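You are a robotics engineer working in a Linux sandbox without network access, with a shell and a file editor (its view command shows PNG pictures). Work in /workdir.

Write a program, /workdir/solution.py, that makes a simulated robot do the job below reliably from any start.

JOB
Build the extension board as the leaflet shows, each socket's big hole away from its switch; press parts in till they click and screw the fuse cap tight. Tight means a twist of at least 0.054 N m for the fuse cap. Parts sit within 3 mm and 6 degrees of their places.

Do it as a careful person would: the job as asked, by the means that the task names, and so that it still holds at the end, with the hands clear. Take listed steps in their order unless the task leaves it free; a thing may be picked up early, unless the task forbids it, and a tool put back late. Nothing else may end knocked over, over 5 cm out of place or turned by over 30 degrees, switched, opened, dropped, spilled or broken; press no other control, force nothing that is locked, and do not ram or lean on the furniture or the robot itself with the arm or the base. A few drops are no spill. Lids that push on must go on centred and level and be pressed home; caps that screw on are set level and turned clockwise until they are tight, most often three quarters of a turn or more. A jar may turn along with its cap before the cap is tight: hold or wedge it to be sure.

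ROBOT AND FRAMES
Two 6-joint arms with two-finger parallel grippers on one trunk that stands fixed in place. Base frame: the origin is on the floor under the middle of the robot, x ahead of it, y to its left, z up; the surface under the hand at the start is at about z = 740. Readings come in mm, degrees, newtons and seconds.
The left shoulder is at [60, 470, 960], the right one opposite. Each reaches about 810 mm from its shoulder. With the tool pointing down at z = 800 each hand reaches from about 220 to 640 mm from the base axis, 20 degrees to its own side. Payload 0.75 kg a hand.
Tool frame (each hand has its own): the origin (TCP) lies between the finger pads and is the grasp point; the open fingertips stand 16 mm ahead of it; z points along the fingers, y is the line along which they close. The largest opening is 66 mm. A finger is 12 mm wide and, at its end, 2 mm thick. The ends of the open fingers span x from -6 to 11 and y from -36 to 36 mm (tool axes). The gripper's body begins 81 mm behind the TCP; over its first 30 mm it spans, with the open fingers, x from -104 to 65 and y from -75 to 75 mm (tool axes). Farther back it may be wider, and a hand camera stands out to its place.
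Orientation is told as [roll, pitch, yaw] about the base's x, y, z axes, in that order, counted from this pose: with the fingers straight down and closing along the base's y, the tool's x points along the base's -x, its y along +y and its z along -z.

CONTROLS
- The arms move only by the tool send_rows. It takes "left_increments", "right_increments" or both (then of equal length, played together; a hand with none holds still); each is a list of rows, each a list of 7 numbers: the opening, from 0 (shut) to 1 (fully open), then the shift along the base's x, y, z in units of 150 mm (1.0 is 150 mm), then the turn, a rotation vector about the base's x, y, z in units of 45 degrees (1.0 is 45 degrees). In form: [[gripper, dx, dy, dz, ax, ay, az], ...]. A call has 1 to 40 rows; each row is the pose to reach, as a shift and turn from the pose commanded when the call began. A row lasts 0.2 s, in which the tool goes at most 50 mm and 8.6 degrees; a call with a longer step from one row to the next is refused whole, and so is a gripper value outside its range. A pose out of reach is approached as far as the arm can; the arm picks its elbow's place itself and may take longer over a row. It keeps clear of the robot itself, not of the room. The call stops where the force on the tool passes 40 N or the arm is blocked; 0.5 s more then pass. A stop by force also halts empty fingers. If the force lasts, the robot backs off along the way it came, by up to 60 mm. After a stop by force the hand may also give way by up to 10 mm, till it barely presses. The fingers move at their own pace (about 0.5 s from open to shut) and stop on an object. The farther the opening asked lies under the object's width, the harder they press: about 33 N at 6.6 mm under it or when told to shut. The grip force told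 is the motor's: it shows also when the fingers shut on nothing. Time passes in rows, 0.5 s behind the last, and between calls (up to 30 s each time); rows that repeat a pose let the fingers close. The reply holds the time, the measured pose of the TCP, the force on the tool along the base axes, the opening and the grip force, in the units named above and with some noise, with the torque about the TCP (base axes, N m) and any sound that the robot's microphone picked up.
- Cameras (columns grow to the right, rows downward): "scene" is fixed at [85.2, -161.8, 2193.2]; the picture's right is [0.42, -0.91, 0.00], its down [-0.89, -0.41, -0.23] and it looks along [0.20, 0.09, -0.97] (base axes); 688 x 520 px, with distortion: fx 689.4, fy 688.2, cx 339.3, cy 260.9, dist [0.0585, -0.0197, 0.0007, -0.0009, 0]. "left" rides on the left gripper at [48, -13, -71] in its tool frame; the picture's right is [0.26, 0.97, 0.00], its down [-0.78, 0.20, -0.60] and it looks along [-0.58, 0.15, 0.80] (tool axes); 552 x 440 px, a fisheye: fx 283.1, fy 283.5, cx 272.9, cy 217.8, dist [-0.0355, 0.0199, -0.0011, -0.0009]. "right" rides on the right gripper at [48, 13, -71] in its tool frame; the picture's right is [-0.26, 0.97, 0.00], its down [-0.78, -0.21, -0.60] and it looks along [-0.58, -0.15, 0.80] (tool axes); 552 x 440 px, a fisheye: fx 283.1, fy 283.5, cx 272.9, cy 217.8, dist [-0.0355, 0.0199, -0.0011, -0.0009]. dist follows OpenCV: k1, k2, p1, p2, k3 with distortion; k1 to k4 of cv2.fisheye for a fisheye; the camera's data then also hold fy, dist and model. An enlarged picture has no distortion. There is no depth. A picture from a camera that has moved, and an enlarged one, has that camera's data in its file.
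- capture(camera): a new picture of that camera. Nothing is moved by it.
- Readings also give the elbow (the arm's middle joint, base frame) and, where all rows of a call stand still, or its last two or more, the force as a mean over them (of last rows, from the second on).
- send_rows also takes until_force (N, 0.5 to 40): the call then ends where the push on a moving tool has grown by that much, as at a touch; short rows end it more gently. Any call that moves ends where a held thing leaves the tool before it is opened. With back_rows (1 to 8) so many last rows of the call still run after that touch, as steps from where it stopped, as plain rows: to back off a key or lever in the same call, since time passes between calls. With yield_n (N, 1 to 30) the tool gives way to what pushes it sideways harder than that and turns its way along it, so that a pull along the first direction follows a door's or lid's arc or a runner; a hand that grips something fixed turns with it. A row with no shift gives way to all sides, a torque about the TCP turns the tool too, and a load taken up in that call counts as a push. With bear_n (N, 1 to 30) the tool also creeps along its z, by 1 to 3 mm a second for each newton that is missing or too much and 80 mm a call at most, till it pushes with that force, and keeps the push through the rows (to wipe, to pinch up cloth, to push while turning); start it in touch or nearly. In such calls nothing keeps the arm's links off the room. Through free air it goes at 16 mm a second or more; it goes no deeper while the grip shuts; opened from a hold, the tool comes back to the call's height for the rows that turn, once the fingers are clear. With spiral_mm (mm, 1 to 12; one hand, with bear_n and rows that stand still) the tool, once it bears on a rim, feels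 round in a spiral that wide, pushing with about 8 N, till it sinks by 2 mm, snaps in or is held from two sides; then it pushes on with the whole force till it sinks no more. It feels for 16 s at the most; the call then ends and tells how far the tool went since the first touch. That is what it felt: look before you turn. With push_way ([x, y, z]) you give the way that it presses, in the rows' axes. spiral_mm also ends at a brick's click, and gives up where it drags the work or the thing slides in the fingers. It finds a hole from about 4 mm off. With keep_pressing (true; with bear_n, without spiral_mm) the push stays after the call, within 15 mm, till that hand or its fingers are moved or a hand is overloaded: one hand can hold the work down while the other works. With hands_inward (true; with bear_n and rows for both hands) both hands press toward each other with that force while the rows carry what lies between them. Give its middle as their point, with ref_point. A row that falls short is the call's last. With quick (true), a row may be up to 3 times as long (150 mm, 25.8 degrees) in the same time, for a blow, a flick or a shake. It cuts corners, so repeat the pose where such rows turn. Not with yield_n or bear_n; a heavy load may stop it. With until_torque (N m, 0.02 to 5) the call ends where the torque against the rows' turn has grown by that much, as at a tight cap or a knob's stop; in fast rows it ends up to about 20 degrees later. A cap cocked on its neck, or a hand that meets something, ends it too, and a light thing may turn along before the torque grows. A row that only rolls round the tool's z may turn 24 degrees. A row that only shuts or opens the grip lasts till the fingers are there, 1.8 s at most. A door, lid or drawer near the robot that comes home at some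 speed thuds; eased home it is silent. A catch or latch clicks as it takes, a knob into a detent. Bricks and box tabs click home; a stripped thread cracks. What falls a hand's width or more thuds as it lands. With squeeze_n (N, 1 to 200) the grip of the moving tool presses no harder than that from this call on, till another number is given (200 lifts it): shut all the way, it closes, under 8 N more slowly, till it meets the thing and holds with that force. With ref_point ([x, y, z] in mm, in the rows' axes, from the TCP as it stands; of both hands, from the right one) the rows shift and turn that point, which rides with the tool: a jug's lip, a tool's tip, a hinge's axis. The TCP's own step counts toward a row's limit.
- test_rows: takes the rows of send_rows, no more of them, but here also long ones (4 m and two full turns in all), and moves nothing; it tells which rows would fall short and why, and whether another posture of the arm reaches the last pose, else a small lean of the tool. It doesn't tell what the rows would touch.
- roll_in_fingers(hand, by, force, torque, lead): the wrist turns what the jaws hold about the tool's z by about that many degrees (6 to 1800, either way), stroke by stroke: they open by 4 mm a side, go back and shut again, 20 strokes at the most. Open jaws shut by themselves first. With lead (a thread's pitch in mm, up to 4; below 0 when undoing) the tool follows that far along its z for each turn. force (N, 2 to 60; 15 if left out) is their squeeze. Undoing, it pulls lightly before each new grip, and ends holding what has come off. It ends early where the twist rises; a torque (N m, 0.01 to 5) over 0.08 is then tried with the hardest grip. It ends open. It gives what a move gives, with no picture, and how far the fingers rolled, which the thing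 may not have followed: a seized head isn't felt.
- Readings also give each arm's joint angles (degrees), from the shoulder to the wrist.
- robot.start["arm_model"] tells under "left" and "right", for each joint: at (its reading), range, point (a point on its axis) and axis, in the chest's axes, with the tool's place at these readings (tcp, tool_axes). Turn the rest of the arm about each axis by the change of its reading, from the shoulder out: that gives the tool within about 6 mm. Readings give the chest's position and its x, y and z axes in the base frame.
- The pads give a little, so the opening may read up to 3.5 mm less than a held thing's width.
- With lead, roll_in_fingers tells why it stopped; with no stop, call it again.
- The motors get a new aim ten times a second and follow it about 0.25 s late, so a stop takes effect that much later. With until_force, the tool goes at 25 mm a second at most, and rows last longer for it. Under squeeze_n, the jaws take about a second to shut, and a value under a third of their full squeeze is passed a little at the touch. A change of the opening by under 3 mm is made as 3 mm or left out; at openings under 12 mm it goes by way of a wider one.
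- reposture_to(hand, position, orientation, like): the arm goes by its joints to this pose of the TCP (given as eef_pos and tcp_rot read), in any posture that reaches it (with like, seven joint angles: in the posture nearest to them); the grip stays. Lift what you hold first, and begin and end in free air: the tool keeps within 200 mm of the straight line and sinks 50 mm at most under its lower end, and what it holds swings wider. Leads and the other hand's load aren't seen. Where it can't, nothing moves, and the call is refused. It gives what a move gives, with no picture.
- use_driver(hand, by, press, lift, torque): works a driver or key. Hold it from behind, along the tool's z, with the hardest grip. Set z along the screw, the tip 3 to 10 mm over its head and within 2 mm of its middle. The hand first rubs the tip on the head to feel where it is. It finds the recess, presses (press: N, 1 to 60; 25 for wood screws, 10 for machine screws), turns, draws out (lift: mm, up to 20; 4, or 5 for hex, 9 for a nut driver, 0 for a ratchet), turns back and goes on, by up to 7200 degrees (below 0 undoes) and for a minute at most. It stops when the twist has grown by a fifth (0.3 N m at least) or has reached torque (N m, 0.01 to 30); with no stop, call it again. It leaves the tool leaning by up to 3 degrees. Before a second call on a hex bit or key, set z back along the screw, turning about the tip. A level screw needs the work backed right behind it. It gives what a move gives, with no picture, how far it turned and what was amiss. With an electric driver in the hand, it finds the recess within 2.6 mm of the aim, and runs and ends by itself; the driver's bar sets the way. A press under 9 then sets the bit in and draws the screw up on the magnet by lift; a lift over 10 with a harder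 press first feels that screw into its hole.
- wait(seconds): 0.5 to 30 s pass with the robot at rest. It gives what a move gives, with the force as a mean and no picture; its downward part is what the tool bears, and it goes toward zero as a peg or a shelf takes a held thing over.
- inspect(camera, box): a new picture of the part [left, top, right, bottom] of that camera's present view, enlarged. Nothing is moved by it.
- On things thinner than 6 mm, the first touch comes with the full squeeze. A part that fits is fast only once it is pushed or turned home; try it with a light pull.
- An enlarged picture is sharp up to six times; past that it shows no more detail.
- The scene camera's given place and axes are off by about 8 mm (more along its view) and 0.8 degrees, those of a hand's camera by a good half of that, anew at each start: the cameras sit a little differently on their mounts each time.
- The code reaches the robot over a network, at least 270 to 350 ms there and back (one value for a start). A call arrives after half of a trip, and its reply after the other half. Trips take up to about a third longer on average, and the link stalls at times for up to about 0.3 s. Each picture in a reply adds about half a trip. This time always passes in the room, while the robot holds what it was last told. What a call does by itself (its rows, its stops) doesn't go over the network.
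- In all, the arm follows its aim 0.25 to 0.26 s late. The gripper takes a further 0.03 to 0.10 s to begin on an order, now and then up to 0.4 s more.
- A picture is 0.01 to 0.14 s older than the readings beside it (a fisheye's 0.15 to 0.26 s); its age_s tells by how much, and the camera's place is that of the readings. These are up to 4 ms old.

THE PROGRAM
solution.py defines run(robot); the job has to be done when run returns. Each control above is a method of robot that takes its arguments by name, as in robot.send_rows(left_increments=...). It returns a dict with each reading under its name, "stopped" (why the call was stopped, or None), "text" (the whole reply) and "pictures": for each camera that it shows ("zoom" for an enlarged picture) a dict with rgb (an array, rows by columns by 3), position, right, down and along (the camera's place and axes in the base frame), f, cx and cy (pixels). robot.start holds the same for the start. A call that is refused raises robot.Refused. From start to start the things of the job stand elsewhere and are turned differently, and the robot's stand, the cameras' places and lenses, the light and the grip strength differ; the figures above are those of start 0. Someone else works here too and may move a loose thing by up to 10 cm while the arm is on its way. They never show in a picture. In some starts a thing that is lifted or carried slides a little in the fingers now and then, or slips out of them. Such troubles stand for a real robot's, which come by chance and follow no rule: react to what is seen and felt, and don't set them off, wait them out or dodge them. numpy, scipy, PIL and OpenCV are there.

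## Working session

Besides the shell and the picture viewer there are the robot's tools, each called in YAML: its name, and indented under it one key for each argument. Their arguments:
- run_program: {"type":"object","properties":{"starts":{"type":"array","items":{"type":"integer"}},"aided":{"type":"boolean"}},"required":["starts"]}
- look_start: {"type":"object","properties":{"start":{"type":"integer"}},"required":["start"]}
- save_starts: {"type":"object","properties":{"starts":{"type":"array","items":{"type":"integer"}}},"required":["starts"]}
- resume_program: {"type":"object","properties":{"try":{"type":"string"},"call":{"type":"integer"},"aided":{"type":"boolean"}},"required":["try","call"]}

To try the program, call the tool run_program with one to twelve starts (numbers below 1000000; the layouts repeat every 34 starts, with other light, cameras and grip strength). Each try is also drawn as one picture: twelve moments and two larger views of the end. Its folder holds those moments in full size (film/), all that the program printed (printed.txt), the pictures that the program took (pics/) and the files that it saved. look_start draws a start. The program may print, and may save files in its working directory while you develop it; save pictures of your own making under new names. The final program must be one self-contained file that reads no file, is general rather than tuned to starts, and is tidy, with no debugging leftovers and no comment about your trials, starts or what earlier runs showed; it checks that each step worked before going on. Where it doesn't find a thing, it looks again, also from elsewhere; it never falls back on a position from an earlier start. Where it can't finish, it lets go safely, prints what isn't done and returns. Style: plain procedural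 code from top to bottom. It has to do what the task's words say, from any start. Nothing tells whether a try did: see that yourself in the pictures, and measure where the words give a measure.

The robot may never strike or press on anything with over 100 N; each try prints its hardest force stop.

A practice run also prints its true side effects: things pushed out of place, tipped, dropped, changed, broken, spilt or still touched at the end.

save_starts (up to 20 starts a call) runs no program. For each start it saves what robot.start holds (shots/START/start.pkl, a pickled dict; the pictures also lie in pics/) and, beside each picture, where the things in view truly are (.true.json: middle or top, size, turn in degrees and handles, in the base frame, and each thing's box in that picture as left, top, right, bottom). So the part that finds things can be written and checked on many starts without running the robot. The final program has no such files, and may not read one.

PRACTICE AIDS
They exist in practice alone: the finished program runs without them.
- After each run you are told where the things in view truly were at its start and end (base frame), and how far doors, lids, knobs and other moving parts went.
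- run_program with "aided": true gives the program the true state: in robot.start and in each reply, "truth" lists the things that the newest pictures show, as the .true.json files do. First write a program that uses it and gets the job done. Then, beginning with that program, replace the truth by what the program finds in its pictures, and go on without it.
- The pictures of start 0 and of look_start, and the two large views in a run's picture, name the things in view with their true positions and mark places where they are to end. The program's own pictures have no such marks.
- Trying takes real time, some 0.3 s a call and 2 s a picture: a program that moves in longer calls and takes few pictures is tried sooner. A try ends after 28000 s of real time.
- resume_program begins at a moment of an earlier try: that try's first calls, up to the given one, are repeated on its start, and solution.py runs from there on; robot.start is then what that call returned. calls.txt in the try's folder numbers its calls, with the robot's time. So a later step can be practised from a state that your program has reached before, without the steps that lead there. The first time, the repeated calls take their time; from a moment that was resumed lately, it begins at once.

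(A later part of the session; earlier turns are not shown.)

```bash
cd /workdir && cat src/30_arms.py src/40_looking.py src/45_finding.py src/50_clearance.py
```

```text
# ---------------------------------------------------------------- the arms
# Joint angles are those that the motors read. An arm's calibration turns them into true poses.
# The joints are soft, so a motor's aim has to lead the joint by its friction, sag and load.

SHOULDERS = {"left": np.array([60.0, 470.0, 960.0]), "right": np.array([60.0, -470.0, 960.0])}
UPPER_ARM = np.array([59.55, 0.0, 300.0])
FOREARM, WRIST = 300.0, 199.8
DOWN = np.diag([-1.0, 1.0, -1.0])
LOWEST = np.array([-165.0, -95.0, 22.0, -130.0, 16.0, -166.0])
HIGHEST = np.array([165.0, 66.0, 165.0, 130.0, 119.0, 166.0])
STIFFNESS = np.array([43.0, 265.0, 227.0, 10.0, 37.0, 10.0])
FULL_OPENING = 66.0


def forward(hand, q):
    R = rz(q[..., 0]) @ ry(q[..., 1])
    p = SHOULDERS[hand] + R @ UPPER_ARM
    R = R @ ry(q[..., 2])
    p = p + R[..., 2] * FOREARM
    R = R @ rz(q[..., 3]) @ ry(q[..., 4]) @ rz(q[..., 5])
    return pose(R, p + R[..., 2] * WRIST)


def backward(hand, T):
    """The joint angles for a pose, with the elbow up; the arm is stretched if it is too far."""
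    wrist = T[..., :3, 3] - T[..., :3, 2] * WRIST - SHOULDERS[hand]
    upper, crank = np.hypot(UPPER_ARM[0], UPPER_ARM[2]), np.arctan2(UPPER_ARM[0], UPPER_ARM[2])
    cosine = np.clip(((wrist ** 2).sum(-1) - upper ** 2 - FOREARM ** 2) / (2 * upper * FOREARM), -1, 1)
    bend = np.arccos(cosine)
    lean = (np.arctan2(np.hypot(wrist[..., 0], wrist[..., 1]), wrist[..., 2]) - crank
            - np.arctan2(FOREARM * np.sin(bend), upper + FOREARM * cosine))
    q = [heading(wrist), lean / DEG, (bend + crank) / DEG]
    M = ry(-q[1] - q[2]) @ rz(-q[0]) @ T[..., :3, :3]
    return np.stack(q + [heading(M[..., 2]), np.arccos(np.clip(M[..., 2, 2], -1, 1)) / DEG,
                         heading(M[..., 2, :2] * (-1, 1))], -1)


def leeway(q):
    """How far the joint angles lie within their ranges."""
    return np.minimum(q - LOWEST, HIGHEST - q).min(-1)


def true_pose(arm, q):
    return arm["foot"] @ forward(arm["hand"], q + arm["offsets"])


def tool_pose(arm):
    return true_pose(arm, arm["joints"])


def joints_for(arm, T):
    return backward(arm["hand"], inv(arm["foot"]) @ T) - arm["offsets"]


def lag(q, way):
    """By how much the aims lead the joints while these move this way (-1 to 1 for each)."""
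    load = 0.84 * np.sin((q[1] + 11) * DEG) + 0.62 * np.sin((q[1] + q[2]) * DEG)
    load += 0.07 * (ry(q[1] + q[2]) @ rz(q[3]) @ ry(q[4]))[0, 2]
    friction = np.array([0.15, 0.15 + 0.6 * abs(load), 0.36, 0.17, 0.21, 0.1])
    return np.array([0, -0.03 - load, -0.42, 0, 0, 0]) + friction * way


def strain(arm, q, point, force):
    """By how much the aims lead the joints while this point of the tool pushes with a force."""
    local = apply(inv(true_pose(arm, q)), point)
    motion = (apply(true_pose(arm, q + np.eye(6) * 0.01), local[None])[:, 0] - point) / (10 * DEG)
    return motion @ force / STIFFNESS / DEG


def given_pose(picture):
    axes = np.array([picture["right"], picture["down"], picture["along"]]).T
    return pose(Rotation.from_matrix(axes).as_matrix(), picture["position"])


def read_pose(reply, hand):
    roll, pitch, yaw = reply[hand + "_tcp_rot"]
    return pose(rz(yaw) @ ry(pitch) @ rx(roll) @ DOWN, reply[hand + "_eef_pos"])


def take_readings(world, reply):
    for hand, arm in world["arms"].items():
        arm["joints"] = backward(hand, read_pose(reply, hand))
        arm["opening"] = reply[hand + "_opening"]
        arm["force"] = np.array(reply[hand + "_wrist_force"])
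    return reply


def new_arm(start, hand):
    lens = start["pictures"][hand]
    return {"hand": hand, "offsets": np.zeros(6), "foot": np.eye(4), "lens error": np.eye(4), "lens": lens,
            "camera": inv(read_pose(start, hand)) @ given_pose(lens),
            "aim": None, "target": None, "way": np.zeros(6), "bias": np.zeros(6), "grip": FULL_OPENING, "held": None}


def reposture(world, arm, q):
    """Goes to joint angles through free air. Afterwards the commanded pose is known again."""
    T = forward(arm["hand"], q)
    sign = -1 if arm["hand"] == "left" else 1
    reply = world["robot"].reposture_to(
        hand=arm["hand"], position=T[:3, 3].tolist(),
        orientation=Rotation.from_matrix(T[:3, :3] @ DOWN).as_euler("xyz", degrees=True).tolist(),
        like=[float(angle) for angle in (sign * q[0], q[1], 0, q[2], sign * q[3], q[4], sign * q[5])])
    arm["aim"] = arm["target"] = q
    return take_readings(world, reply)


def play(world, arm, aims, **options):
    """Sends the motors through these aims, one to a row or more where the step is long."""
    hand = arm["hand"]
    path = [arm["aim"]]
    for q in aims:
        count = 1
        while True:
            steps = np.linspace(path[-1], q, count + 1)
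            poses = forward(hand, steps)
            twists = [twist_to(A, B) for A, B in zip(poses, poses[1:])]
            longest = max(max(norm(twist[:3]) / 46, norm(twist[3:]) / 8.2) for twist in twists)
            if longest <= 1:
                break
            count = max(count + 1, int(count * longest))
        path += list(steps[1:])
    text = ""
    for first in range(0, len(path) - 1, 40):
        poses = forward(hand, np.array(path[first:first + 41]))
        rows = [[arm["grip"] / FULL_OPENING, *(twist_to(poses[0], T) / np.repeat((150, 45), 3)).tolist()]
                for T in poses[1:]]
        reply = take_readings(world, world["robot"].send_rows(**{hand + "_increments": rows}, **options))
        arm["aim"] = path[first + len(rows)]
        text += reply["text"]
        if reply["stopped"] or "out of reach" in reply["text"]:
            arm["lost"] = True
            break
    return {**reply, "text": text}


# ---------------------------------------------------------------- pictures

def make_picture(rgb, f, centre, T):
    return {"rgb": rgb, "f": f, "centre": np.asarray(centre, float), "pose": T,
            "smooth": cv2.GaussianBlur(rgb.astype(np.float32), (0, 0), 1.0)}


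def enlarge(world, camera, lens, points, largest):
    """Enlarged pictures that hold these points (camera frame), each of so many pixels' width at most."""
    points = points[points[:, 2] > NEAR]
    if not len(points):
        return []
    slopes = points[:, :2] / points[:, 2:]
    radius = np.linalg.norm(slopes, axis=1, keepdims=True) + 1e-9
    if camera == "scene":
        slopes = slopes * (1 + lens["dist"][0] * np.minimum(radius, 1) ** 2)
    else:
        slopes = slopes * np.arctan(radius) / radius
    pixels = slopes * lens["f"] + (lens["cx"], lens["cy"])
    size = np.array(lens["rgb"].shape[1::-1])
    low, high = np.maximum(pixels.min(0), 0), np.minimum(pixels.max(0), size)
    if (high - low < 12).any():
        return []
    xs, ys = (np.linspace(a, b - 12, int((b - a) / largest) + 2).astype(int).tolist() for a, b in zip(low, high))
    zooms = [world["robot"].inspect(camera=camera, box=[x0, y0, x1 + 12, y1 + 12])["pictures"]["zoom"]
             for x0, x1 in zip(xs, xs[1:]) for y0, y1 in zip(ys, ys[1:])]
    return [make_picture(zoom["rgb"], zoom["f"], (zoom["cx"] - 0.5, zoom["cy"] - 0.5), given_pose(zoom))
            for zoom in zooms]


def lens_matrix(picture):
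    (cx, cy), f = picture["centre"], picture["f"]
    return np.array([[f, 0, cx], [0, f, cy], [0, 0, 1]]) @ picture["pose"][:3, :3].T


def joined(pictures, view, size):
    """Pictures that were taken from one place, as another view from there of this width and height."""
    total, weight = np.zeros((*size[::-1], 3), np.float32), np.zeros(size[::-1], np.float32)
    for picture in pictures:
        H = lens_matrix(view) @ np.linalg.inv(lens_matrix(picture))
        inner = np.pad(np.ones(np.array(picture["rgb"].shape[:2]) - 4, np.uint8), 2)
        share = cv2.warpPerspective(cv2.distanceTransform(inner, cv2.DIST_L1, 3) ** 2, H, size.tolist())
        total += cv2.warpPerspective(picture["rgb"], H, size.tolist()) * share[..., None]
        weight += share
    view = make_picture((total / (weight[..., None] + 1e-6)).astype(np.uint8), view["f"], view["centre"], view["pose"])
    return {**view, "covered": weight > 0.5}


def panorama(pictures):
    axes = Rotation.from_matrix([picture["pose"][:3, :3] for picture in pictures]).mean().as_matrix()
    rays = np.vstack([np.linalg.solve(lens_matrix(picture) @ axes, np.c_[
        picture["centre"] + [(1, 0), (-1, 0), (0, 1), (0, -1)] * picture["centre"], np.ones(4)].T).T
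                      for picture in pictures])
    slopes = np.clip(rays[:, :2] / rays[:, 2:], -1.3, 1.3)
    f = min(pictures[0]["f"], 1000 / np.ptp(slopes, axis=0).max())
    view = {"f": f, "centre": -slopes.min(0) * f, "pose": pose(axes, pictures[-1]["pose"][:3, 3])}
    return joined(pictures, view, (np.ptp(slopes, axis=0) * f).astype(int))


def hand_picture(world, arm, points, largest=330):
    pictures = enlarge(world, arm["hand"], arm["lens"], apply(inv(tool_pose(arm) @ arm["camera"]), points), largest)
    if not pictures:
        return None
    picture = panorama(pictures) if len(pictures) > 1 else pictures[0]
    read = forward(arm["hand"], arm["joints"])
    creep = picture["pose"][:3, 3] - apply(read, arm["camera"][:3, 3])
    arm["joints"] = backward(arm["hand"], shifted(read, creep))
    picture["mounted"] = inv(forward(arm["hand"], arm["joints"])) @ picture["pose"]
    picture["pose"] = tool_pose(arm) @ arm["lens error"] @ picture["mounted"]
    return picture


def fingers(arm):
    """The fingers as a thing that hides others."""
    return solid(finger_faces(arm["opening"])), tool_pose(arm)


def surroundings(kind, T, margin):
    low, high = bounds(kind)
    return apply(T, box_corners(low - margin, high + margin))


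def box_corners(low, high):
    return np.array([(x, y, z) for x in (low[0], high[0]) for y in (low[1], high[1]) for z in (low[2], high[2])])


def top_view(pictures, low, high):
    """Joins pictures that were taken from one place into a view straight down, a pixel to a mm of table."""
    eye = pictures[0]["pose"][:3, 3]
    view = {"f": eye[2] - TABLE, "centre": (np.array(high) - eye[:2])[::-1],
            "pose": pose(np.array([[0, -1, 0], [-1, 0, 0], [0, 0, -1.0]]), eye)}
    return joined(pictures, view, np.subtract(high, low).astype(int)[::-1])


WORK_LOW, WORK_HIGH = (150, -580), (810, 800)


def scene_tiles(world):
    lens, tiles = world["robot"].start["pictures"]["scene"], []
    xs, ys = np.linspace(WORK_LOW[0], WORK_HIGH[0], 3), np.linspace(WORK_LOW[1], WORK_HIGH[1], 5)
    for x0, x1 in zip(xs, xs[1:]):
        for y0, y1 in zip(ys, ys[1:]):
            corners = box_corners((x0 - 10, y0 - 10, TABLE), (x1 + 10, y1 + 10, TABLE))
            tiles += enlarge(world, "scene", lens, apply(inv(given_pose(lens)), corners), 1000)
    return tiles


# ---------------------------------------------------------------- finding things on the table

COUNTS = {kind: 4 if kind in ("socket", "switch") else 1 for kind in MODELS if kind != "fuse"}
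LEAFLET_WIDTH = 430
STANDING = ("loose", "seated")
ROUND = ("holder", "lamp", "fuse", "cap")
# How each kind can rest: (tilt, turn about its own axis before the tilt), the usual way first.
RESTS = {kind: [(0, 0)] for kind in MODELS} | {kind: [(0, 0), (81.6, 90)] for kind in RAIL_PLACES} | {
    "switch": [(82.9, 0), (0, 0), (81.1, 90), (180, 0)],
    "charger": [(82.9, 0), (0, 0), (81.1, 90), (180, 0)],
    "socket": [(0, 0), (180, 0), (76, 0), (76, 180), (81.1, 90), (81.1, -90)],
    "surge guard": [(0, 0), (90, 0), (90, 90)],
    "holder": [(90, 0), (0, 0)], "lamp": [(90, 0), (0, 0), (180, 0)], "fuse": [(90, 0)], "cap": [(0, 0), (90, 0)]}


def bounds(kind):
    points = MODELS[kind]["points"]
    return points.min(0), points.max(0)


def middle(kind):
    return np.mean(bounds(kind), 0)


def resting(kind, rest):
    """The pose of a part that rests on z = 0, with its middle over the origin."""
    R = ry(rest[0]) @ rz(rest[1])
    lowest = 0 if kind == "frame" else (MODELS[kind]["points"] @ R[2]).min()
    return pose(R, (*-(R @ middle(kind))[:2], -lowest))


def centre_of(thing):
    return apply(thing["pose"], middle(thing["kind"]))


def tint(rgb):
    """How colours differ from the bare table's, in brightness and in hue."""
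    return (np.sqrt(rgb / COLOURS["table"]) - 1).astype(np.float32) @ OPPONENT


def table_spot(view, pixel):
    eye = view["pose"][:3, 3]
    return eye[:2] - (pixel - view["centre"])[..., ::-1] * (eye[2] - TABLE) / view["f"]


def add_contrast(view):
    """Takes the light and the table's own colour out of a top view."""
    small = cv2.resize(view["smooth"], None, fx=1 / 6, fy=1 / 6, interpolation=cv2.INTER_AREA) + 1
    covered = cv2.resize(view["covered"] * 1.0, small.shape[1::-1], interpolation=cv2.INTER_AREA) > 0.99
    table = np.median(small[covered], 0)
    for tolerance in (0.3, 0.15, 0.1, 0.07):
        bare = (covered & (np.linalg.norm(tint(small / table * COLOURS["table"]), axis=2) < tolerance))[..., None]
        table = ((cv2.GaussianBlur(small * bare, (0, 0), 8) + 1e-3 * table)
                 / (cv2.GaussianBlur(np.float32(bare), (0, 0), 8)[..., None] + 1e-3))
    top = cv2.convexHull(cv2.findNonZero(cv2.erode(np.uint8(bare), np.ones((5, 5)), borderValue=0)))
    view["on table"] = cv2.fillConvexPoly(np.zeros(view["covered"].shape, np.uint8), top * 6 + 3, 1)
    view["on table"] = cv2.dilate(view["on table"], np.ones((13, 13)))
    view["bare"] = cv2.resize(np.uint8(bare), view["rgb"].shape[1::-1], interpolation=cv2.INTER_NEAREST)
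    table = cv2.resize(table, view["rgb"].shape[1::-1])
    view["contrast"] = tint(view["smooth"] / table * COLOURS["table"]) * view["covered"][..., None]
    return view


def template(view, kind, T, border):
    """A part's expected contrast, the pixels that count (it and a border), and their window."""
    pixels = project(view, apply(T, MODELS[kind]["points"]))[0]
    window = (*(pixels.min(0) - border - 1).astype(int), *(pixels.max(0) + border + 2).astype(int))
    _, faces, colours, _, _ = draw(view, [(MODELS[kind], T)], window)
    mask = cv2.dilate(np.float32(faces > 0), cv2.getStructuringElement(cv2.MORPH_ELLIPSE, (2 * border + 1,) * 2))
    return cv2.GaussianBlur(tint(colours)[faces], (0, 0), 0.8), mask, window


def crop(image, window):
    x0, y0, x1, y1 = window
    return cv2.warpAffine(image, np.float32([[1, 0, -x0], [0, 1, -y0]]), (int(x1 - x0), int(y1 - y0)),
                          flags=cv2.INTER_NEAREST)


def likeness(view, kind, T):
    """1 where the view shows just this part in this pose, 0 where it shows bare table."""
    expected, mask, window = template(view, kind, T, 3)
    seen = crop(view["contrast"], window) * mask[..., None]
    return 2 * np.sum(seen * expected) / (np.sum(seen ** 2) + np.sum(expected ** 2))


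def candidates(view, kind, rest):
    """Poses at which templates of a part match the view, the best first."""
    size = np.ptp(bounds(kind), axis=0)
    scale = 4 if size[1] > 100 else 3 if size[0] > 100 else 2
    contrast = cv2.resize(view["contrast"], None, fx=1 / scale, fy=1 / scale, interpolation=cv2.INTER_AREA)
    coarse = {"f": view["f"] / scale, "centre": (view["centre"] + 0.5) / scale - 0.5, "pose": view["pose"]}
    energy = (contrast ** 2).sum(2)
    allowed = cv2.resize(view["on table"], energy.shape[::-1], interpolation=cv2.INTER_NEAREST)
    cell = int(coarse["f"] * min(8 / size[2], 0.5))
    yaws = [0] if kind in ROUND and rest[0] % 180 == 0 else np.arange(0, 360, 6 if size[0] > 100 else 15)
    if kind in (*RAIL_PLACES, "surge guard") and rest[0] == 0:
        yaws = yaws[yaws < 180]
    found = []
    for v in range(0, energy.shape[0], cell):
        for u in range(0, energy.shape[1], cell):
            shape = np.array(energy[v:v + cell, u:u + cell].shape)
            if (energy * allowed)[max(v - 8, 0):v + cell + 8, max(u - 8, 0):u + cell + 8].max() < 0.05:
                continue
            anchor = (u, v) + shape[::-1] // 2
            spot = table_spot(coarse, anchor)
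            scores = []
            for yaw in yaws:
                expected, mask, window = template(coarse, kind, at(*spot, TABLE, yaw) @ resting(kind, rest), 2)
                window = np.r_[window[:2] + (np.array((u, v)) - anchor), window[2:] + ((u, v) + shape[::-1] - 1 - anchor)]
                cross = cv2.matchTemplate(crop(contrast, window), expected, cv2.TM_CCORR)
                power = cv2.matchTemplate(crop(energy, window), mask, cv2.TM_CCORR)
                scores.append(2 * cross / (power + np.sum(expected ** 2)))
            best = np.max(scores, 0) * allowed[v:v + cell, u:u + cell]
            for row, column in np.argwhere((best > 0.35) & (best == cv2.dilate(best, np.ones((9, 9))))):
                spot = table_spot(coarse, np.array([u + column, v + row]))
                yaw = yaws[np.argmax([score[row, column] for score in scores])]
                found.append((best[row, column], at(*spot, TABLE, yaw) @ resting(kind, rest)))
    return [T for _, T in sorted(found, key=lambda match: -match[0])]


def lookalikes(kind, T):
    """This pose and those that look much like it."""
    if kind == "socket":
        return list(T @ pose(rz([0, 90, 180, 270])))
    if kind == "block":
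        return list(T @ pose(rz([0, 180])))
    if kind == "charger" and abs(T[2, 2]) < 0.7:
        body = pose(p=apply(T, (0, 0, 8)))
        return [T, body @ pose(rz(180)) @ inv(body) @ T]
    return [T]


def polished(view, kind, rough):
    """Rough matches fitted to the edges in the view, each with its merit."""
    fits = [refine(view, MODELS[kind], T, T, spread((5, 5, 2), (1, 1, 8)), reaches=(6, 3, 2))
            for T in lookalikes(kind, rough)]
    return [(likeness(view, kind, fit["pose"]) + fit["score"] / 2, fit["pose"]) for fit in fits if fit]


def settled(kind, T, eye):
    """The nearest pose in which a part rests on the table, along the line of sight."""
    rest = min((resting(kind, rest) for rest in RESTS[kind]), key=lambda rest: rest_error(kind, rest, T))
    centre, height = apply(T, middle(kind)), TABLE + apply(rest, middle(kind))[2]
    centre = eye + (centre - eye) * (height - eye[2]) / (centre[2] - eye[2])
    if kind in ROUND:
        yaw = heading(T[:3, 2]) if abs(rest[2, 2]) < 0.5 else 0
    else:
        yaw = heading((T[:3, :3] @ rest[:3, :3].T)[:, 0])
    return at(*centre[:2], TABLE, yaw) @ rest


def rest_error(kind, rest, T):
    return abs(rest[2, 2] - T[2, 2]) if kind in ROUND else norm(rest[2, :3] - T[2, :3])


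def cover_up(view, outline):
    """Blanks what is explained already, so that no other part is found in it."""
    hull = cv2.convexHull(np.rint(outline).astype(np.int32))
    cv2.fillConvexPoly(view["contrast"], hull, (0, 0, 0))
    cv2.polylines(view["contrast"], [hull], True, (0, 0, 0), 3)


def silhouette(view, thing):
    return project(view, apply(thing["pose"], MODELS[thing["kind"]]["points"]))[0]


def find_leaflet(view):
    """The middle of the leaflet's foot, with x pointing behind it: the nearest long edge with light behind."""
    light = cv2.blur(view["contrast"][..., 0], (5, 1))
    edge = np.float32(np.roll(light, 2, 0) - np.roll(light, -2, 0) > 0.06)
    lines = []
    for yaw in np.arange(-20, 20, 0.5):
        x, y = np.mgrid[540:820, -500:800]
        spots = apply(at(0, 0, TABLE, yaw), np.stack([x, y, 0 * x], -1))
        cover = cv2.blur(cv2.remap(edge, project(view, spots)[0].astype(np.float32), None, cv2.INTER_NEAREST),
                         (LEAFLET_WIDTH, 1), borderType=cv2.BORDER_CONSTANT)
        lines += [(cover[k].max(), at(0, 0, TABLE, yaw) @ at(x[k, 0], y[0, cover[k].argmax()], 0))
                  for k in np.argsort(-cover.max(1))[:12]]
    best = max(cover for cover, _ in lines)
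    foot = min((foot for cover, foot in lines if cover > 0.92 * best), key=lambda foot: foot[0, 3])
    outline = project(view, apply(foot, level(rectangle(400, LEAFLET_WIDTH, 205), 0)))[0]
    cv2.fillConvexPoly(view["on table"], np.rint(outline).astype(np.int32), 0)
    return foot if best > 0.5 else None


def find_things(view, wanted, rests=1):
    """Finds up to so many of each kind: the large kinds first, then the small ones by their likeness."""
    found = []
    large = [kind for kind in ("shell", "cover", "frame", "block", *RAIL_PLACES, "socket") if kind in wanted]
    small = [kind for kind in wanted if kind not in (*large, "charger")]
    for kinds in [[kind] for kind in large] + [small] + [["charger"]] * ("charger" in wanted):
        matches = []
        for kind in kinds:
            for rest in RESTS[kind][:rests]:
                tried = []
                for T in candidates(view, kind, rest):
                    if len(tried) < wanted[kind] + 2 + 6 * (kind == "charger") and all(
                            norm(T[:3, 3] - other) > 20 for other in tried):
                        tried.append(T[:3, 3])
                        matches += [(*match, kind) for match in polished(view, kind, T)]
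        for merit, T, kind in sorted(matches, key=lambda match: -match[0]):
            if (merit > 0.9 and sum(thing["kind"] == kind for thing in found) < wanted[kind]
                    and likeness(view, kind, T) > 0.5):
                found.append({"kind": kind, "pose": settled(kind, T, view["pose"][:3, 3]), "state": "loose",
                              "merit": merit})
                cover_up(view, silhouette(view, found[-1]))
    return found


# ---------------------------------------------------------------- keeping clear of things
# The room is a map of heights with cells of 1 mm. What clears it stays clear when raised.

MAP_LOW, MAP_SIZE = np.array([100, -720]), np.array([820, 1600])
MARGINS = (2, 5, 10)
OVERHEAD = {"f": 1e6, "centre": np.zeros(2),
            "pose": pose(np.array([[0, 1, 0], [1, 0, 0], [0, 0, -1.0]]), (*MAP_LOW, TABLE + 1e6))}


def frame_points(x0, x1, y0, y1, z, spacing):
    """Points along the sides of a level rectangle."""
    corners = level(rectangle(x1 - x0, y1 - y0, (x0 + x1) / 2, (y0 + y1) / 2), z)
    return np.vstack([np.linspace(a, b, int(norm(b - a) / spacing) + 1, endpoint=False)
                      for a, b in zip(corners, np.roll(corners, 1, 0))])


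def finger_points(heights, spacing):
    """Points on both fingers when they are shut."""
    half = np.vstack([frame_points(*(np.interp(-z, -FINGER[:, 0], FINGER[:, k]) for k in (1, 2, 3, 4)), z, spacing)
                      for z in heights]) + (0, 0.01, 0)
    return np.vstack([half, half * (1, -1, 1)])


FINGERTIP = np.array([2.8, 0, 16])
TIP_POINTS = finger_points((16, 12, 8, 3, -3, -9, -14), 7)
ROOT_POINTS = finger_points((-24, -35, -50, -65), 20)
BODY_POINTS = np.vstack([frame_points(*section, 18) for section in (
    (-35, 30, -75, 75, -81), (-35, 30, -75, 75, -115), (30, 66, -34, 34, -70), (30, 66, -34, 34, -97),
    (-104, -70, -23, 23, -88), (-117, -70, -23, 23, -108), (-110, -60, -23, 23, -135),
    (-40, 40, -40, 40, -160), (-40, 40, -45, 45, -210))])


def opened(points, opening):
    return points + np.sign(points[:, 1:2]) * (0, opening / 2, 0)


def room_heights(world):
    """The table, the robot's stand, the wall and the leaflet."""
    x, y = np.ogrid[:MAP_SIZE[0], :MAP_SIZE[1]]
    x, y = x + MAP_LOW[0], y + MAP_LOW[1]
    heights = np.full(MAP_SIZE, TABLE, np.float32)
    stand = np.mean([apply(arm["foot"], SHOULDERS[hand]) for hand, arm in world["arms"].items()], 0)
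    heights[(x < stand[0] + 118) & (np.abs(y - stand[1]) < 620)] = 834
    heights[np.hypot(x - stand[0], np.abs(y - stand[1]) - 470) < 115] = 940
    foot = world["leaflet"]
    behind, along = ((x - foot[0, 3]) * foot[0, k] + (y - foot[1, 3]) * foot[1, k] for k in (0, 1))
    sheet = (behind > -6) & (np.abs(along) < LEAFLET_WIDTH / 2 + 15)
    heights[sheet] = TABLE + np.minimum((behind[sheet] + 10) / np.tan(27 * DEG), 280)
    heights[:, y[0] > world["wall"]] = 2000
    return heights


def relief(world, without=()):
    """The heights of the room and its things, grown sideways by each of the margins."""
    things = [(MODELS[thing["kind"]], thing["pose"]) for thing in world["things"]
              if thing["state"] != "held" and not any(thing is other for other in without)]
    nearness = draw(OVERHEAD, things, (0, 0, *MAP_SIZE[::-1]))[0].astype(float)
    heights = np.maximum(world["room"], TABLE + 1e6 - 1 / np.maximum(nearness, 1e-9)).astype(np.float32)
    maps = []
    for step in np.diff((0, *MARGINS)):
        heights = cv2.dilate(heights, cv2.getStructuringElement(cv2.MORPH_ELLIPSE, (2 * int(step) + 1,) * 2))
        maps.append(heights)
    return maps


def clearances(maps, poses, points):
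    """For each map and each pose, how high the lowest of these points stays above the map."""
    gaps = np.zeros((len(maps), len(poses)), np.float32)
    points = points.T.astype(np.float32)
    for first in range(0, len(poses), 2000):
        T = poses[first:first + 2000].astype(np.float32)
        x, y, z = (T[:, k, :3] @ points + T[:, k, 3:] for k in range(3))
        cells = (np.clip((x + np.float32(0.5 - MAP_LOW[0])).astype(np.int32), 0, MAP_SIZE[0] - 1) * MAP_SIZE[1]
                 + np.clip((y + np.float32(0.5 - MAP_LOW[1])).astype(np.int32), 0, MAP_SIZE[1] - 1))
        for k, heights in enumerate(maps):
            gaps[k, first:first + 2000] = (z - heights.take(cells)).min(1)
    return gaps


def near_stand(arm, q, points):
    """True where the robot, by its own reckoning, would not let these points come so near to its stand."""
    X = apply(forward(arm["hand"], q), points)
    return ((X[..., 0] < 183) & (X[..., 2] < 840)).any(-1)


def hand_points(arm):
    """Points on the whole hand and on what it holds."""
    points = [opened(TIP_POINTS, arm["opening"]), opened(ROOT_POINTS, arm["opening"]), BODY_POINTS]
    if arm["held"]:
        low, high = bounds(arm["held"]["kind"])
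        points += [apply(arm["in hand"], frame_points(low[0], high[0], low[1], high[1], z, 12))
                   for z in (low[2], high[2])]
    return np.vstack(points)
```

```bash
cd /workdir && cat src/55_moving.py src/60_calibrating.py src/65_planning.py src/70_surveying.py src/75_handling.py
```

```text
# ---------------------------------------------------------------- moving

PARKED = {hand: backward(hand, pose(rz(-side * 97) @ DOWN, (30, side * 235, 1010)))
          for hand, side in zip(HANDS, (1, -1))}
MOST_BIAS = np.array([0.5, 0.45, 0.6, 1.0, 1.0, 1.0])


def follow(world, arm, path, extra=0.0, pressing=False, **options):
    """Takes the joints through a path, leading each by its friction; extra is added to the aims."""
    if arm.pop("lost", False):
        reposture(world, arm, arm["joints"] + lag(arm["joints"], 0))
        arm["target"], arm["way"] = arm["joints"], np.zeros(6)
    aims = []
    for q in path:
        arm["way"] = np.clip(arm["way"] + (q - arm["target"]) / 0.1, -1, 1)
        arm["target"] = q
        aims.append(q + lag(q, arm["way"]) + arm["bias"])
    reply = play(world, arm, np.array(aims) + extra, **options)
    if arm["held"] and arm["grip"] == 0 and arm["opening"] < arm["held width"] / 2:
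        thing, arm["held"] = arm["held"], None
        thing["state"] = "lost"
        raise Setback(f"the {thing['kind']} has slipped out of the fingers")
    if reply["stopped"] and not pressing:
        raise Setback(f"the {arm['hand']} arm was stopped: {reply['stopped']}")
    return reply


def resample(arm, corners, step, ease=0):
    """Joint angles along a path with corners, about so many mm apart, the first and last steps shorter."""
    lengths = [0]
    for a, b in zip(corners, corners[1:]):
        tips = apply(true_pose(arm, np.linspace(a, b, 9)), np.zeros((1, 3)))[:, 0]
        turned = max(norm(twist_to(true_pose(arm, a), true_pose(arm, b))[3:]), 0.7 * np.abs(b - a).max())
        lengths.append(lengths[-1] + max(np.linalg.norm(np.diff(tips, axis=0), axis=1).sum(), 6 * turned, 0.01))
    count = int(np.ceil(lengths[-1] / step)) + ease
    speeds = np.minimum(np.minimum(np.arange(count) + 1, count - np.arange(count)), ease + 1)
    stations = np.cumsum(speeds) / speeds.sum() * lengths[-1]
    return np.stack([np.interp(stations, lengths, column) for column in np.array(corners).T], 1)


def drawn_in(arm, q, up, inward):
    T = shifted(true_pose(arm, q), UP * up - rz(q[0])[:, 0] * inward)
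    wanted = joints_for(arm, T)
    wanted[3:] = q[3:] + np.clip(wrap(wanted[3:] - q[3:]), -20, 20)
    return np.clip(wanted, LOWEST + 2, HIGHEST - 2)


def travel(world, arm, goal):
    """Goes to joint angles by the lowest way round that keeps well clear of everything."""
    maps, points, start = relief(world, [arm["held"]]), hand_points(arm), arm["target"]
    routes = []
    for up, inward in ((0, 0), (30, 0), (70, 20), (120, 50), (90, 120), (170, 140), (150, 230)):
        corners = [start, drawn_in(arm, start, up, inward), drawn_in(arm, goal, up, inward), goal]
        if inward > 40:
            corners[1:-1] = [drawn_in(arm, start, 40, 10), *corners[1:-1], drawn_in(arm, goal, 40, 10)]
        gaps = clearances(maps, true_pose(arm, resample(arm, corners, 8)), points)
        routes.append((np.sum(gaps[2] < 20) + 20 * np.sum(gaps[1] < 8), len(routes), corners))
        if routes[-1][0] == 0:
            break
    arm["bias"] = np.zeros(6)
    return follow(world, arm, resample(arm, min(routes)[2], 40, ease=2))


def straight(arm, T, step):
    """Joint angles along the straight line to a pose, with short steps at both ends."""
    start = true_pose(arm, arm["target"])
    twist = twist_to(start, T)
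    count = int(np.ceil(max(norm(twist[:3]), 6 * norm(twist[3:])) / step)) + 2
    shares = (1 - np.cos(np.arange(1, count + 1) / count * np.pi)) / 2
    return joints_for(arm, np.array([nudged(start, twist * share) for share in shares]))


def glide(world, arm, T, step=10.0, **options):
    return follow(world, arm, straight(arm, T, step), **options)


def miss(arm, T, points):
    """How far these points of the tool lie to the side of where they would be at T."""
    return np.linalg.norm((apply(tool_pose(arm), points) - apply(T, points))[:, :2], axis=1).max()


def arrive(world, arm, T, points, tolerance):
    """Comes down onto a pose, each joint moving as it will in the descent, and learns what is amiss."""
    q = joints_for(arm, T)
    rise = joints_for(arm, raised(T, 8)) - q
    rise = np.where(rise < 0, -1, 1) * np.maximum(np.abs(rise), 0.4)
    for _ in range(5):
        follow(world, arm, q + rise * np.array([1, 1, 1, 0.75, 0.5, 0.3, 0.15, 0.05, 0])[:, None])
        if miss(arm, T, points) < tolerance and abs(tool_pose(arm)[2, 3] - T[2, 3]) < 2 * tolerance:
            return True
        arm["bias"] = np.clip(arm["bias"] + 0.8 * (q - arm["joints"]), -MOST_BIAS, MOST_BIAS)
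        tolerance *= 1.15
    return False


def sink(world, arm, T, point):
    """Goes straight down till a point of the tool is as low as at T or is held up, and learns what is amiss."""
    for share in (0.75, 1, 1):
        aimed = true_pose(arm, arm["target"])
        left, allowed = (apply(P, point)[2] - apply(T, point)[2] for P in (tool_pose(arm), raised(aimed, 2.5)))
        step = min(left * share, allowed)
        if step < 0.6:
            break
        follow(world, arm, np.linspace(arm["target"], joints_for(arm, raised(aimed, -step)), int(step / 2) + 2)[1:])
    q = joints_for(arm, T)
    arm["bias"], arm["target"] = arm["bias"] + arm["target"] - q, q


def set_grip(world, arm, opening, **options):
    arm["grip"] = float(np.clip(opening, 0, FULL_OPENING))
    return follow(world, arm, [arm["target"]] * 3, **options)


def make_way(world, arm):
    """Parks the other arm."""
    for other in world["arms"].values():
        if other is not arm and norm(other["target"] - PARKED[other["hand"]]) > 10:
            travel(world, other, PARKED[other["hand"]])


ATTITUDES = np.array([rz(way) @ ry(tilt) @ rz(roll - way) @ DOWN for tilt in (0, 15, 30, 45, 60)
                      for way in range(0, 360 if tilt else 1, 20) for roll in range(0, 360, 20)])


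def viewpoints(arm, maps, target, distance):
    """Joint angles from which the hand's camera sees a point past the fingers, and each view's slant."""
    eye = arm["camera"][:3, 3]
    sight = (np.array([0, 0, 90]) - eye) / norm((0, 0, 90) - eye)
    poses = pose(ATTITUDES, target - ATTITUDES @ (eye + sight * distance))
    q = joints_for(arm, poses)
    fine = np.flatnonzero(leeway(q) > 4)
    fine = fine[clearances(maps[2:], poses[fine], hand_points(arm))[0] > 25]
    return q[fine], np.arccos(-(ATTITUDES[fine] @ sight)[:, 2]) / DEG


# ---------------------------------------------------------------- calibrating the arms on the shell
# An arm's errors: six joint offsets, the shift and tilt of its foot, the shift and turn of its camera.

ERROR_SIZES = np.array([2.5, 1.5, 1.5, 4, 4, 4, 20, 20, 6, 0.4, 0.4, 4, 4, 4, 0.5, 0.5, 0.5])


def with_errors(arm, errors):
    shoulder, eye = pose(p=SHOULDERS[arm["hand"]]), pose(p=arm["camera"][:3, 3])
    return {"offsets": errors[:6], "foot": nudged(shoulder, np.r_[errors[6:11], 0]) @ inv(shoulder),
            "lens error": nudged(eye, errors[11:]) @ inv(eye)}


def seen_at(arm, errors, view):
    """Where a view puts the shell if the arm has these errors."""
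    trial = {**arm, **with_errors(arm, errors)}
    return true_pose(trial, view["joints"]) @ trial["lens error"] @ view["shell"]


def sensitivity(arm, errors, view):
    T = seen_at(arm, errors, view)
    return np.array([twist_to(T, seen_at(arm, errors + step, view)) for step in np.eye(17) * 0.01]).T / 0.01


def fit_errors(arm, errors, views, shell):
    """The errors that best explain the views, their covariance and each view's misfit."""
    for _ in range(4):
        information, pull, misfits = np.diag(ERROR_SIZES ** -2), -errors / ERROR_SIZES ** 2, []
        for view in views:
            J, residual = sensitivity(arm, errors, view), twist_to(seen_at(arm, errors, view), shell)
            weight = np.linalg.inv(2 * view["covariance"] + spread(0.4, 0.08))
            misfits.append(residual @ weight @ residual)
            weight /= 1 + misfits[-1] / 20 * (len(views) > 4)
            information += J.T @ weight @ J
            pull += J.T @ weight @ residual
        errors = errors + np.linalg.solve(information, pull)
    return errors, np.linalg.inv(information), np.array(misfits)


def calibrate(world, arm):
    """Looks at the shell in many postures; True if the views agree."""
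    shell, maps = world["board"]["pose"], relief(world)
    make_way(world, arm)
    choices = []
    for x, distance in ((-50, 200), (50, 200), (0, 280), (0, 400)):
        q, slant = viewpoints(arm, maps, apply(shell, (x, 0, 20)), distance)
        choices += list(q[(slant < 55) & (np.abs(q[:, 5]) < 130) & (np.abs(q[:, 3]) < 90)])
    choices = np.array(choices)
    errors, covariance, views, misfits = np.zeros(17), np.diag(ERROR_SIZES ** 2), [], []
    novelty = -np.abs(choices - np.median(choices, 0)).sum(1)
    for attempt in range(18):
        travel(world, arm, choices[novelty.argmax()])
        apart = np.linalg.norm((choices - choices[novelty.argmax()]) * (3, 3, 2, 1, 1.5, 0.6), axis=1)
        novelty = np.minimum(novelty, apart) if attempt else apart
        picture = hand_picture(world, arm, surroundings("shell", shell, 12 if len(views) > 3 else 40), 1000)
        view = {"joints": arm["joints"], "shell": picture["mounted"] @ inv(picture["pose"]) @ shell}
        J = sensitivity(arm, errors, view)
        fit = locate(picture, MODELS["shell"], shell, J @ covariance @ J.T + spread(2, 0.5), [fingers(arm)])
        if fit and fit["score"] > 0.55:
            fit = refine(picture, MODELS["shell"], fit["pose"], fit["pose"], spread(20, 5), [fingers(arm)], (3, 2))
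            view.update(shell=picture["mounted"] @ inv(picture["pose"]) @ fit["pose"], covariance=fit["covariance"])
            views.append(view)
            errors, covariance, misfits = fit_errors(arm, errors, views, shell)
            arm.update(with_errors(arm, errors))
            trace("view", arm["hand"], arm["joints"].round(), round(fit["score"], 2), misfits.round(), picture=picture, fits=[fit])
        if np.sum(np.less(misfits, 30)) >= 11:
            trace("errors", errors, np.sqrt(np.diag(covariance)))
            return True
    return False


# ---------------------------------------------------------------- choosing grasps
# A part that no hand can take straight to its place is put down on the way, once or twice.

HOVER = 50.0
# Ways to hold each kind: the turn of the closing line from the part's y, the width, the point between
# the pads, how low and how far to the side of it a fingertip may go, the most tilt, and a cost.
GRIPS = {
    **{name: [(0, 7.7, (x, 0, z), 6, 99, 45, abs(x) / 25 + (z > 11) * 2) for x in (0, -26, 26, -52, 52) for z in (11, 16)]
       for name in RAIL_PLACES},
    "surge guard": [(0, 40, (0, 0, 11), 3.5, 9, 110, 0), (90, 24, (0, 0, 11), 3.5, 17, 110, 0)],
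    "frame": [(0, 59.5, (-4, -26.25, 8.5), 3.5, 99, 35, 0), (0, 20.5, (-4, -6.75, 8.5), 3.5, 99, 15, 1)]
    + [(90, 15, (x, 16, 8.5), 3.5, 99, 35, 3) for x in (-30, 22)],
    "charger": [(0, 45, (0, 0, 24), 4.5, 8, 180, 0), (90, 22, (0, 0, 24), 4.5, 19, 180, 0.5)],
    "socket": [(0, 45, (0, 0, 24), 4.5, 19, 180, 0), (90, 44, (0, 0, 24), 4.5, 19, 180, 0)],
    "switch": [(0, 30, (0, 0, 24), 4.5, 8, 180, 0), (90, 22, (0, 0, 24), 4.5, 12, 180, 0)],
    "holder": [(0, 19.6, (0, 0, 24), 4.5, 7, 120, 0)],
    "lamp": [(0, 14, (0, 0, 24.5), 5, 4.7, 120, 0)],
    "cover": [(0, 56.8, (-4, -27.6, 8), 3, 99, 25, 0), (0, 15.1, (-4, -6.75, 8), 3, 99, 20, 1)]
    + [(0, 56.8, (-4, -27.6, 7), 5, 99, 35, 0.2)] + [(90, 6.6, (x, 14, 7), 5, 99, 35, 3) for x in (-30, 22)],
    "fuse": [(0, 6, (0, 0, 26), 7, 1.8, 110, 0)],
    "cap": [(0, 22.3, (0, 0, 14), 7, 9, 110, 0)],
}

# How far the tool may lean on a round part that is put in, with the camera higher and lower: its foot must be seen.
LEANS = {"holder": (-16, 16), "lamp": (-16, 16), "fuse": (-11, 41), "cap": (-1, 1)}


def grasps_of(kind):
    """Poses of the tool in the part's frame, with each one's width and cost."""
    poses, widths, costs = [], [], []
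    for line, width, point, low, side, most, cost in GRIPS[kind]:
        for tilt in np.arange(-most, most + 1, 5):
            for flip in (0, 180):
                R = ry(tilt) @ rz(flip) @ DOWN
                T = pose(R, -R @ (0 if kind == "cap" else 2.0, 0, 9))
                tips = apply(T, TIP_POINTS[TIP_POINTS[:, 2] > 7])
                way = -np.sign(tilt) * (20 < abs(tilt) < 160)
                T = shifted(T, (-way * max((way * tips[:, 0]).max() - side, 0), 0,
                                max(-low - tips[:, 2].min(), 0) * (abs(tilt) < 115)))
                poses.append(pose(rz(line), point) @ T)
                widths.append(width)
                costs.append(cost)
    return {"poses": np.array(poses), "widths": np.array(widths), "costs": np.array(costs)}


GRASPS = {kind: grasps_of(kind) for kind in GRIPS}


def equivalents(kind, T):
    """The poses of a part that can't be told from this one."""
    if kind in ROUND and abs(T[2, 2]) > 0.7:
        return T @ pose(rz(np.arange(0, 360, 15)))
    if kind in ROUND:
        return pose(rz(heading(T[:3, 2])) @ ry(np.arccos(T[2, 2]) / DEG), T[:3, 3])[None]
    return T @ pose(rz([0] if kind in ("socket", "frame", "cover") else [0, 180]))


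def tool_costs(arm, maps, tools, openings, inserting=False):
    """The cost of coming down to each of these poses of the tool; infinite where the hand can't."""
    costs = np.full(len(tools), np.inf)
    index = np.flatnonzero(tools[:, 2, 2] < -np.cos(58 * DEG))
    q = joints_for(arm, tools[index])
    index, q = index[leeway(q) > 2], q[leeway(q) > 2]
    above = joints_for(arm, raised(tools[index], HOVER))
    room = np.minimum(leeway(q), leeway(above))
    fine = (room > 2) & (np.abs(above - q).max(1) < 30)
    index, q, room = index[fine], q[fine], room[fine]
    tilt = np.arccos(np.minimum(-tools[index, 2, 2], 1)) / DEG
    costs[index] = (tilt / 35) ** 2 + np.maximum(1 - room / 12, 0) ** 2 * 3 + np.maximum(1 - q[:, 4] / 35, 0) * 4
    if inserting:
        eye = apply(tools[index], arm["camera"][None, :3, 3])[:, 0] - tools[index, :3, 3]
        costs[index] += np.maximum(0.65 - eye[:, 2] / np.linalg.norm(eye, axis=1), 0) * 12
    for opening in np.unique(openings):
        some = index[openings[index] == opening]
        points = np.vstack([opened(ROOT_POINTS, opening), BODY_POINTS])
        tips = clearances(maps[:2], tools[some], opened(TIP_POINTS, opening))
        body = clearances(maps[1:], tools[some], points)
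        close = tools[some, 0, 3] < 360
        costs[some[close][near_stand(arm, q[openings[index] == opening][close], points)]] = np.inf
        costs[some] += np.where((tips[0] < 1) | (body[0] < 4), np.inf,
                                1.5 * (tips[1] < 1) + 3 * np.clip(1 - body[1] / 15, 0, 1))
    return costs


def options(world, maps, kind, poses, spare, inserting=False):
    """For each of these poses, the cost of each grasp of each hand, and the equivalent pose that has it."""
    variants = [equivalents(kind, T) for T in poses]
    ends = np.cumsum([len(group) for group in variants])[:-1]
    tools = (np.vstack(variants)[:, None] @ GRASPS[kind]["poses"]).reshape(-1, 4, 4)
    openings = np.minimum(GRASPS[kind]["widths"] + 2 * spare, FULL_OPENING)
    costs = np.hstack([tool_costs(arm, maps, tools, np.resize(openings, len(tools)), inserting).reshape(-1, len(openings))
                       for arm in world["arms"].values()])
    groups = np.split(costs, ends)
    return (np.array([group.min(0) for group in groups]),
            [group[cost.argmin(0)] for group, cost in zip(variants, groups)])


def stopovers(world, maps, thing, count):
    """Free poses on the table at which a part could be put down."""
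    kind, rng = thing["kind"], np.random.default_rng(world["moves"])
    rests = RESTS[kind][:2 if kind in ("switch", "charger", "holder", "lamp") else 1]
    spots = rng.uniform((230, -350, TABLE), (620, 480, TABLE), (40000, 3))
    spots[::2] = rng.uniform((230, -130, TABLE), (480, 130, TABLE), (20000, 3))
    poses = pose(rz(rng.uniform(0, 360, len(spots))), spots)
    poses = poses @ np.array([resting(kind, rest) for rest in rests])[rng.integers(len(rests), size=len(spots))]
    low, high = bounds(kind)
    body = np.array(np.meshgrid(*(np.linspace(a, b, int((b - a) / 16) + 2) for a, b in zip(low, high)))).reshape(3, -1).T
    blocked = np.where((maps[2] > TABLE + 1) | ~world["table"], 1e4, 0).astype(np.float32)
    poses = poses[clearances([blocked], poses, apply(np.eye(4), [middle(kind)]))[0] > 0]
    return poses[clearances([blocked], poses, body)[0] > 0][:count]


def plan_move(world, thing, goal):
    """The next move of a part on its way to the goal; None if there is no way."""
    kind, maps = thing["kind"], relief(world, [thing])
    grasps = GRASPS[kind]
    extra = np.tile(grasps["costs"], 2)
    (start,), (starts,) = options(world, maps, kind, [thing["pose"]], 5)
    (end,), (ends,) = options(world, maps, kind, [goal], 2.5, inserting=True)
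    lean = np.tile(heading(-grasps["poses"][:, 2, [2, 0]]), 2)
    end = end + np.where(lean == np.clip(lean, *LEANS.get(kind, (-180, 180))), 0, np.inf)
    total, target, final = start + end + extra, ends, True
    if total.min() > 7:
        poses = stopovers(world, maps, thing, 150 if kind in ROUND else 400)
        costs, variants = options(world, maps, kind, poses, 5) if len(poses) else (np.zeros((0, len(end))), [])
        rest_of_way = (costs + end + extra).min(1)
        if len(poses) and (costs + start + rest_of_way[:, None]).min() > 8:
            onward = (costs + extra + rest_of_way[:, None]).min(0) + 4
            rest_of_way = np.minimum(rest_of_way, (costs + onward).min(1))
        detours = costs + start + extra + rest_of_way[:, None] + 4
        if len(poses) and detours.min() < total.min():
            best = detours.min(1).argmin()
            total, target, final = detours[best], variants[best], False
    best = total.argmin()
    if not np.isfinite(total[best]):
        return None
    hand, number = divmod(best, len(grasps["poses"]))
    return {"arm": world["arms"][HANDS[hand]], "grasp": grasps["poses"][number], "width": grasps["widths"][number],
            "from": starts[best], "to": target[best], "final": final, "cost": total[best]}


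# ---------------------------------------------------------------- the map of the table

def survey(world):
    """Maps the table with the scene camera while both arms are parked."""
    view = add_contrast(top_view(scene_tiles(world), WORK_LOW, WORK_HIGH))
    return read_survey(world, view)


def read_survey(world, view):
    things = find_things(view, {"shell": 1, "cover": 1, "frame": 1, "block": 1})
    world["leaflet"] = find_leaflet(view)
    things += find_things(view, {kind: count for kind, count in COUNTS.items() if kind not in ("shell", "cover", "frame", "block")})
    world["things"], world["board"] = things, things[0]
    pixels = np.stack(np.meshgrid(np.arange(MAP_SIZE[1]), np.arange(MAP_SIZE[0])), -1)
    spots = np.concatenate([pixels[..., ::-1] + MAP_LOW, np.full((*MAP_SIZE, 1), TABLE)], -1)
    pixels = project(view, spots)[0].astype(np.float32)
    world["table"] = cv2.remap(cv2.erode(view["on table"], np.ones((31, 31))), pixels, None, cv2.INTER_NEAREST) > 0
    world["wall"] = max(max(surroundings(thing["kind"], thing["pose"], 0)[:, 1].max() for thing in things) + 30,
                        world["board"]["pose"][1, 3] + 530)
    world["room"] = room_heights(world)


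def remap(world):
    for arm in world["arms"].values():
        travel(world, arm, PARKED[arm["hand"]])
    view = add_contrast(top_view(scene_tiles(world), WORK_LOW, WORK_HIGH))
    kept = [thing for thing in world["things"] if thing is world["board"] or thing["state"] == "seated"
            or thing["state"] == "loose" and likeness(view, thing["kind"], thing["pose"]) > 0.5]
    for thing in kept:
        cover_up(view, silhouette(view, thing))
    find_leaflet(view)
    wanted = {kind: count - sum(thing["kind"] == kind for thing in kept) for kind, count in COUNTS.items()}
    found = find_things(view, {kind: count for kind, count in wanted.items() if count})
    world["things"] = kept + found
    trace("remap", wanted, [(t["kind"], t["pose"][:2, 3].round()) for t in found])


# ---------------------------------------------------------------- looking closely, picking up, putting down

def neighbours(world, thing, reach=200):
    return [(MODELS[other["kind"]], other["pose"]) for other in world["things"]
            if other["pose"] is not thing["pose"] and other["kind"] != "fuse" and other["state"] in STANDING and norm(centre_of(other) - centre_of(thing)) < reach]


def about(T, point, shift, turn, axes=np.eye(3)):
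    """Covariance of the pose T from doubts that are told at a point and in axes of their own."""
    L = lever(T[:3, 3] - point) @ np.kron(np.eye(2), axes)
    return L @ spread(shift, turn) @ L.T


def look_at(world, arm, thing, doubt):
    """The pose of a loose thing as this hand sees it; None if it isn't near its place on the map."""
    kind, T = thing["kind"], thing["pose"]
    picture = hand_picture(world, arm, surroundings(kind, T, 8 + 2 * doubt))
    if picture is None:
        return None
    others = [fingers(arm), *neighbours(world, thing)]
    swing = min(1.2 * doubt, 60 * doubt / np.ptp(bounds(kind), axis=0).max())
    fits = [locate(picture, MODELS[kind], guess,
                   about(guess, centre_of(thing), (doubt, doubt, 1.5), (0.6, 0.6, swing)), others)
            for guess in lookalikes(kind, T)]
    fit = max(filter(None, fits), key=lambda fit: fit["score"], default=None)
    trace("look", kind, [round(fit["score"], 2) for fit in fits if fit], fit and twist_to(T, fit["pose"]), picture=picture, fits=[fit])
    return fit["pose"] if fit and fit["score"] > 0.5 else None


def look_at_fuse(world, arm, fuse):
    """The fuse is thin, so its block is found first."""
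    block = next(thing for thing in world["things"] if thing["kind"] == "block")
    T = look_at(world, arm, block, 6)
    if T is None:
        return None
    block["pose"] = T
    return look_at(world, arm, {**fuse, "pose": T @ FUSE_IN_BLOCK}, 1.5)


def held_pose(arm):
    return tool_pose(arm) @ arm["in hand"]


def look_in_hand(arm, picture, others=()):
    """Finds how the part lies between the fingers: as before, as it was taken, or else after a slide."""
    kind, tool, others = arm["held"]["kind"], tool_pose(arm), [fingers(arm), *others]
    edges = model_edges(picture, MODELS[kind], held_pose(arm), others)
    fits = [(edges and judge(picture, edges, held_pose(arm)), 0.07)]
    for T, shift, swing, bonus in ((tool @ inv(arm["grasp"]), 1.1, 1, 0), (held_pose(arm), 4, 6, -0.06)):
        covariance = about(T, apply(tool, (2, 0, 11)), (shift, 0.8, shift), (0.7, swing, 0.7), tool[:3, :3])
        fits.append((locate(picture, MODELS[kind], T, covariance, others, good=0.9), bonus))
    enough = max([50] + [0.7 * len(fit["matched"]) for fit, _ in fits if fit])
    merits = [fit["score"] * min(1, len(fit["matched"]) / enough) + bonus if fit else 0 for fit, bonus in fits]
    fit = fits[np.argmax(merits)][0]
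    trace("in hand", kind, np.array(merits), fit and twist_to(inv(arm["grasp"]), inv(tool) @ fit["pose"]), picture=picture, fits=[fit])
    if max(merits) > 0.6:
        arm["in hand"] = inv(tool) @ fit["pose"]
    return max(merits) > 0.5


def pick_up(world, thing, move, seen):
    arm, kind = move["arm"], thing["kind"]
    T = seen @ inv(thing["pose"]) @ move["from"] @ move["grasp"]
    arrive(world, arm, raised(T, 18), np.array([(0, 0, 12)]), 1.0)
    glide(world, arm, T, 4)
    trace("at grasp", twist_to(T, tool_pose(arm)), arm["force"])
    if tool_pose(arm)[2, 3] - T[2, 3] > 4:
        raise Setback(f"the fingers don't get down round the {kind}")
    set_grip(world, arm, 0)
    trace("shut", arm["opening"], move["width"], twist_to(T, tool_pose(arm)), arm["force"])
    if not -4 < arm["opening"] - move["width"] < 5:
        set_grip(world, arm, min(arm["opening"], move["width"]) + 10)
        raise Setback(f"the fingers haven't shut on the {kind}")
    grasp = move["grasp"] @ nudged(np.eye(4), twist_to(np.eye(4), inv(T) @ tool_pose(arm)) * (1, 0, 1, 0, 1, 0))
    arm.update({"held": thing, "grasp": grasp, "in hand": inv(grasp), "held width": arm["opening"]})
    thing["state"] = "held"
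    glide(world, arm, raised(T, HOVER))
    look_in_hand(arm, hand_picture(world, arm, surroundings(kind, held_pose(arm), 8), 1000))


def let_go(world, arm, spare):
    thing = arm["held"]
    thing["pose"], thing["state"], arm["held"] = held_pose(arm), "loose", None
    set_grip(world, arm, arm["opening"] + 2 * spare + 2)


def put_down(world, arm, target):
    thing = arm["held"]
    travel(world, arm, joints_for(arm, raised(target @ arm["grasp"], HOVER)))
    look_in_hand(arm, hand_picture(world, arm, surroundings(thing["kind"], held_pose(arm), 10)))
    T = target @ inv(arm["in hand"])
    glide(world, arm, raised(T, 8))
    glide(world, arm, raised(T, -2), 3)
    trace("put down", twist_to(T, tool_pose(arm)), arm["force"])
    let_go(world, arm, 5)
    thing["pose"] = target
    glide(world, arm, raised(T, HOVER))


def fetch(world, thing, goal):
    """Gets a part into a hand that can bring it to the goal."""
    for _ in range(6):
        world["moves"] += 1
        move = plan_move(world, thing, goal)
        if move is None:
            raise Setback(f"no hand can get at the {thing['kind']}")
        arm = move["arm"]
        trace("plan", thing["kind"], arm["hand"], move["final"], round(move["cost"], 1), move["width"], move["to"][:3, 3], "tilts", [round(angle_between(-(move[end] @ move["grasp"])[:3, 2], UP)) for end in ("from", "to")])
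        make_way(world, arm)
        arm["grip"] = min(move["width"] + 10, FULL_OPENING)
        travel(world, arm, joints_for(arm, raised(move["from"] @ move["grasp"], HOVER)))
        seen = look_at_fuse(world, arm, thing) if thing.get("in block") else look_at(world, arm, thing, 6)
        if seen is None:
            thing["state"] = "lost"
            raise Setback(f"the {thing['kind']} isn't where it was")
        if norm(twist_to(thing["pose"], seen)[3:]) > 25:
            thing["pose"] = seen
            continue
        pick_up(world, thing, move, seen)
        if move["final"]:
            return move
        put_down(world, arm, move["to"])
    raise Setback(f"the {thing['kind']} doesn't come into a good grip")
```

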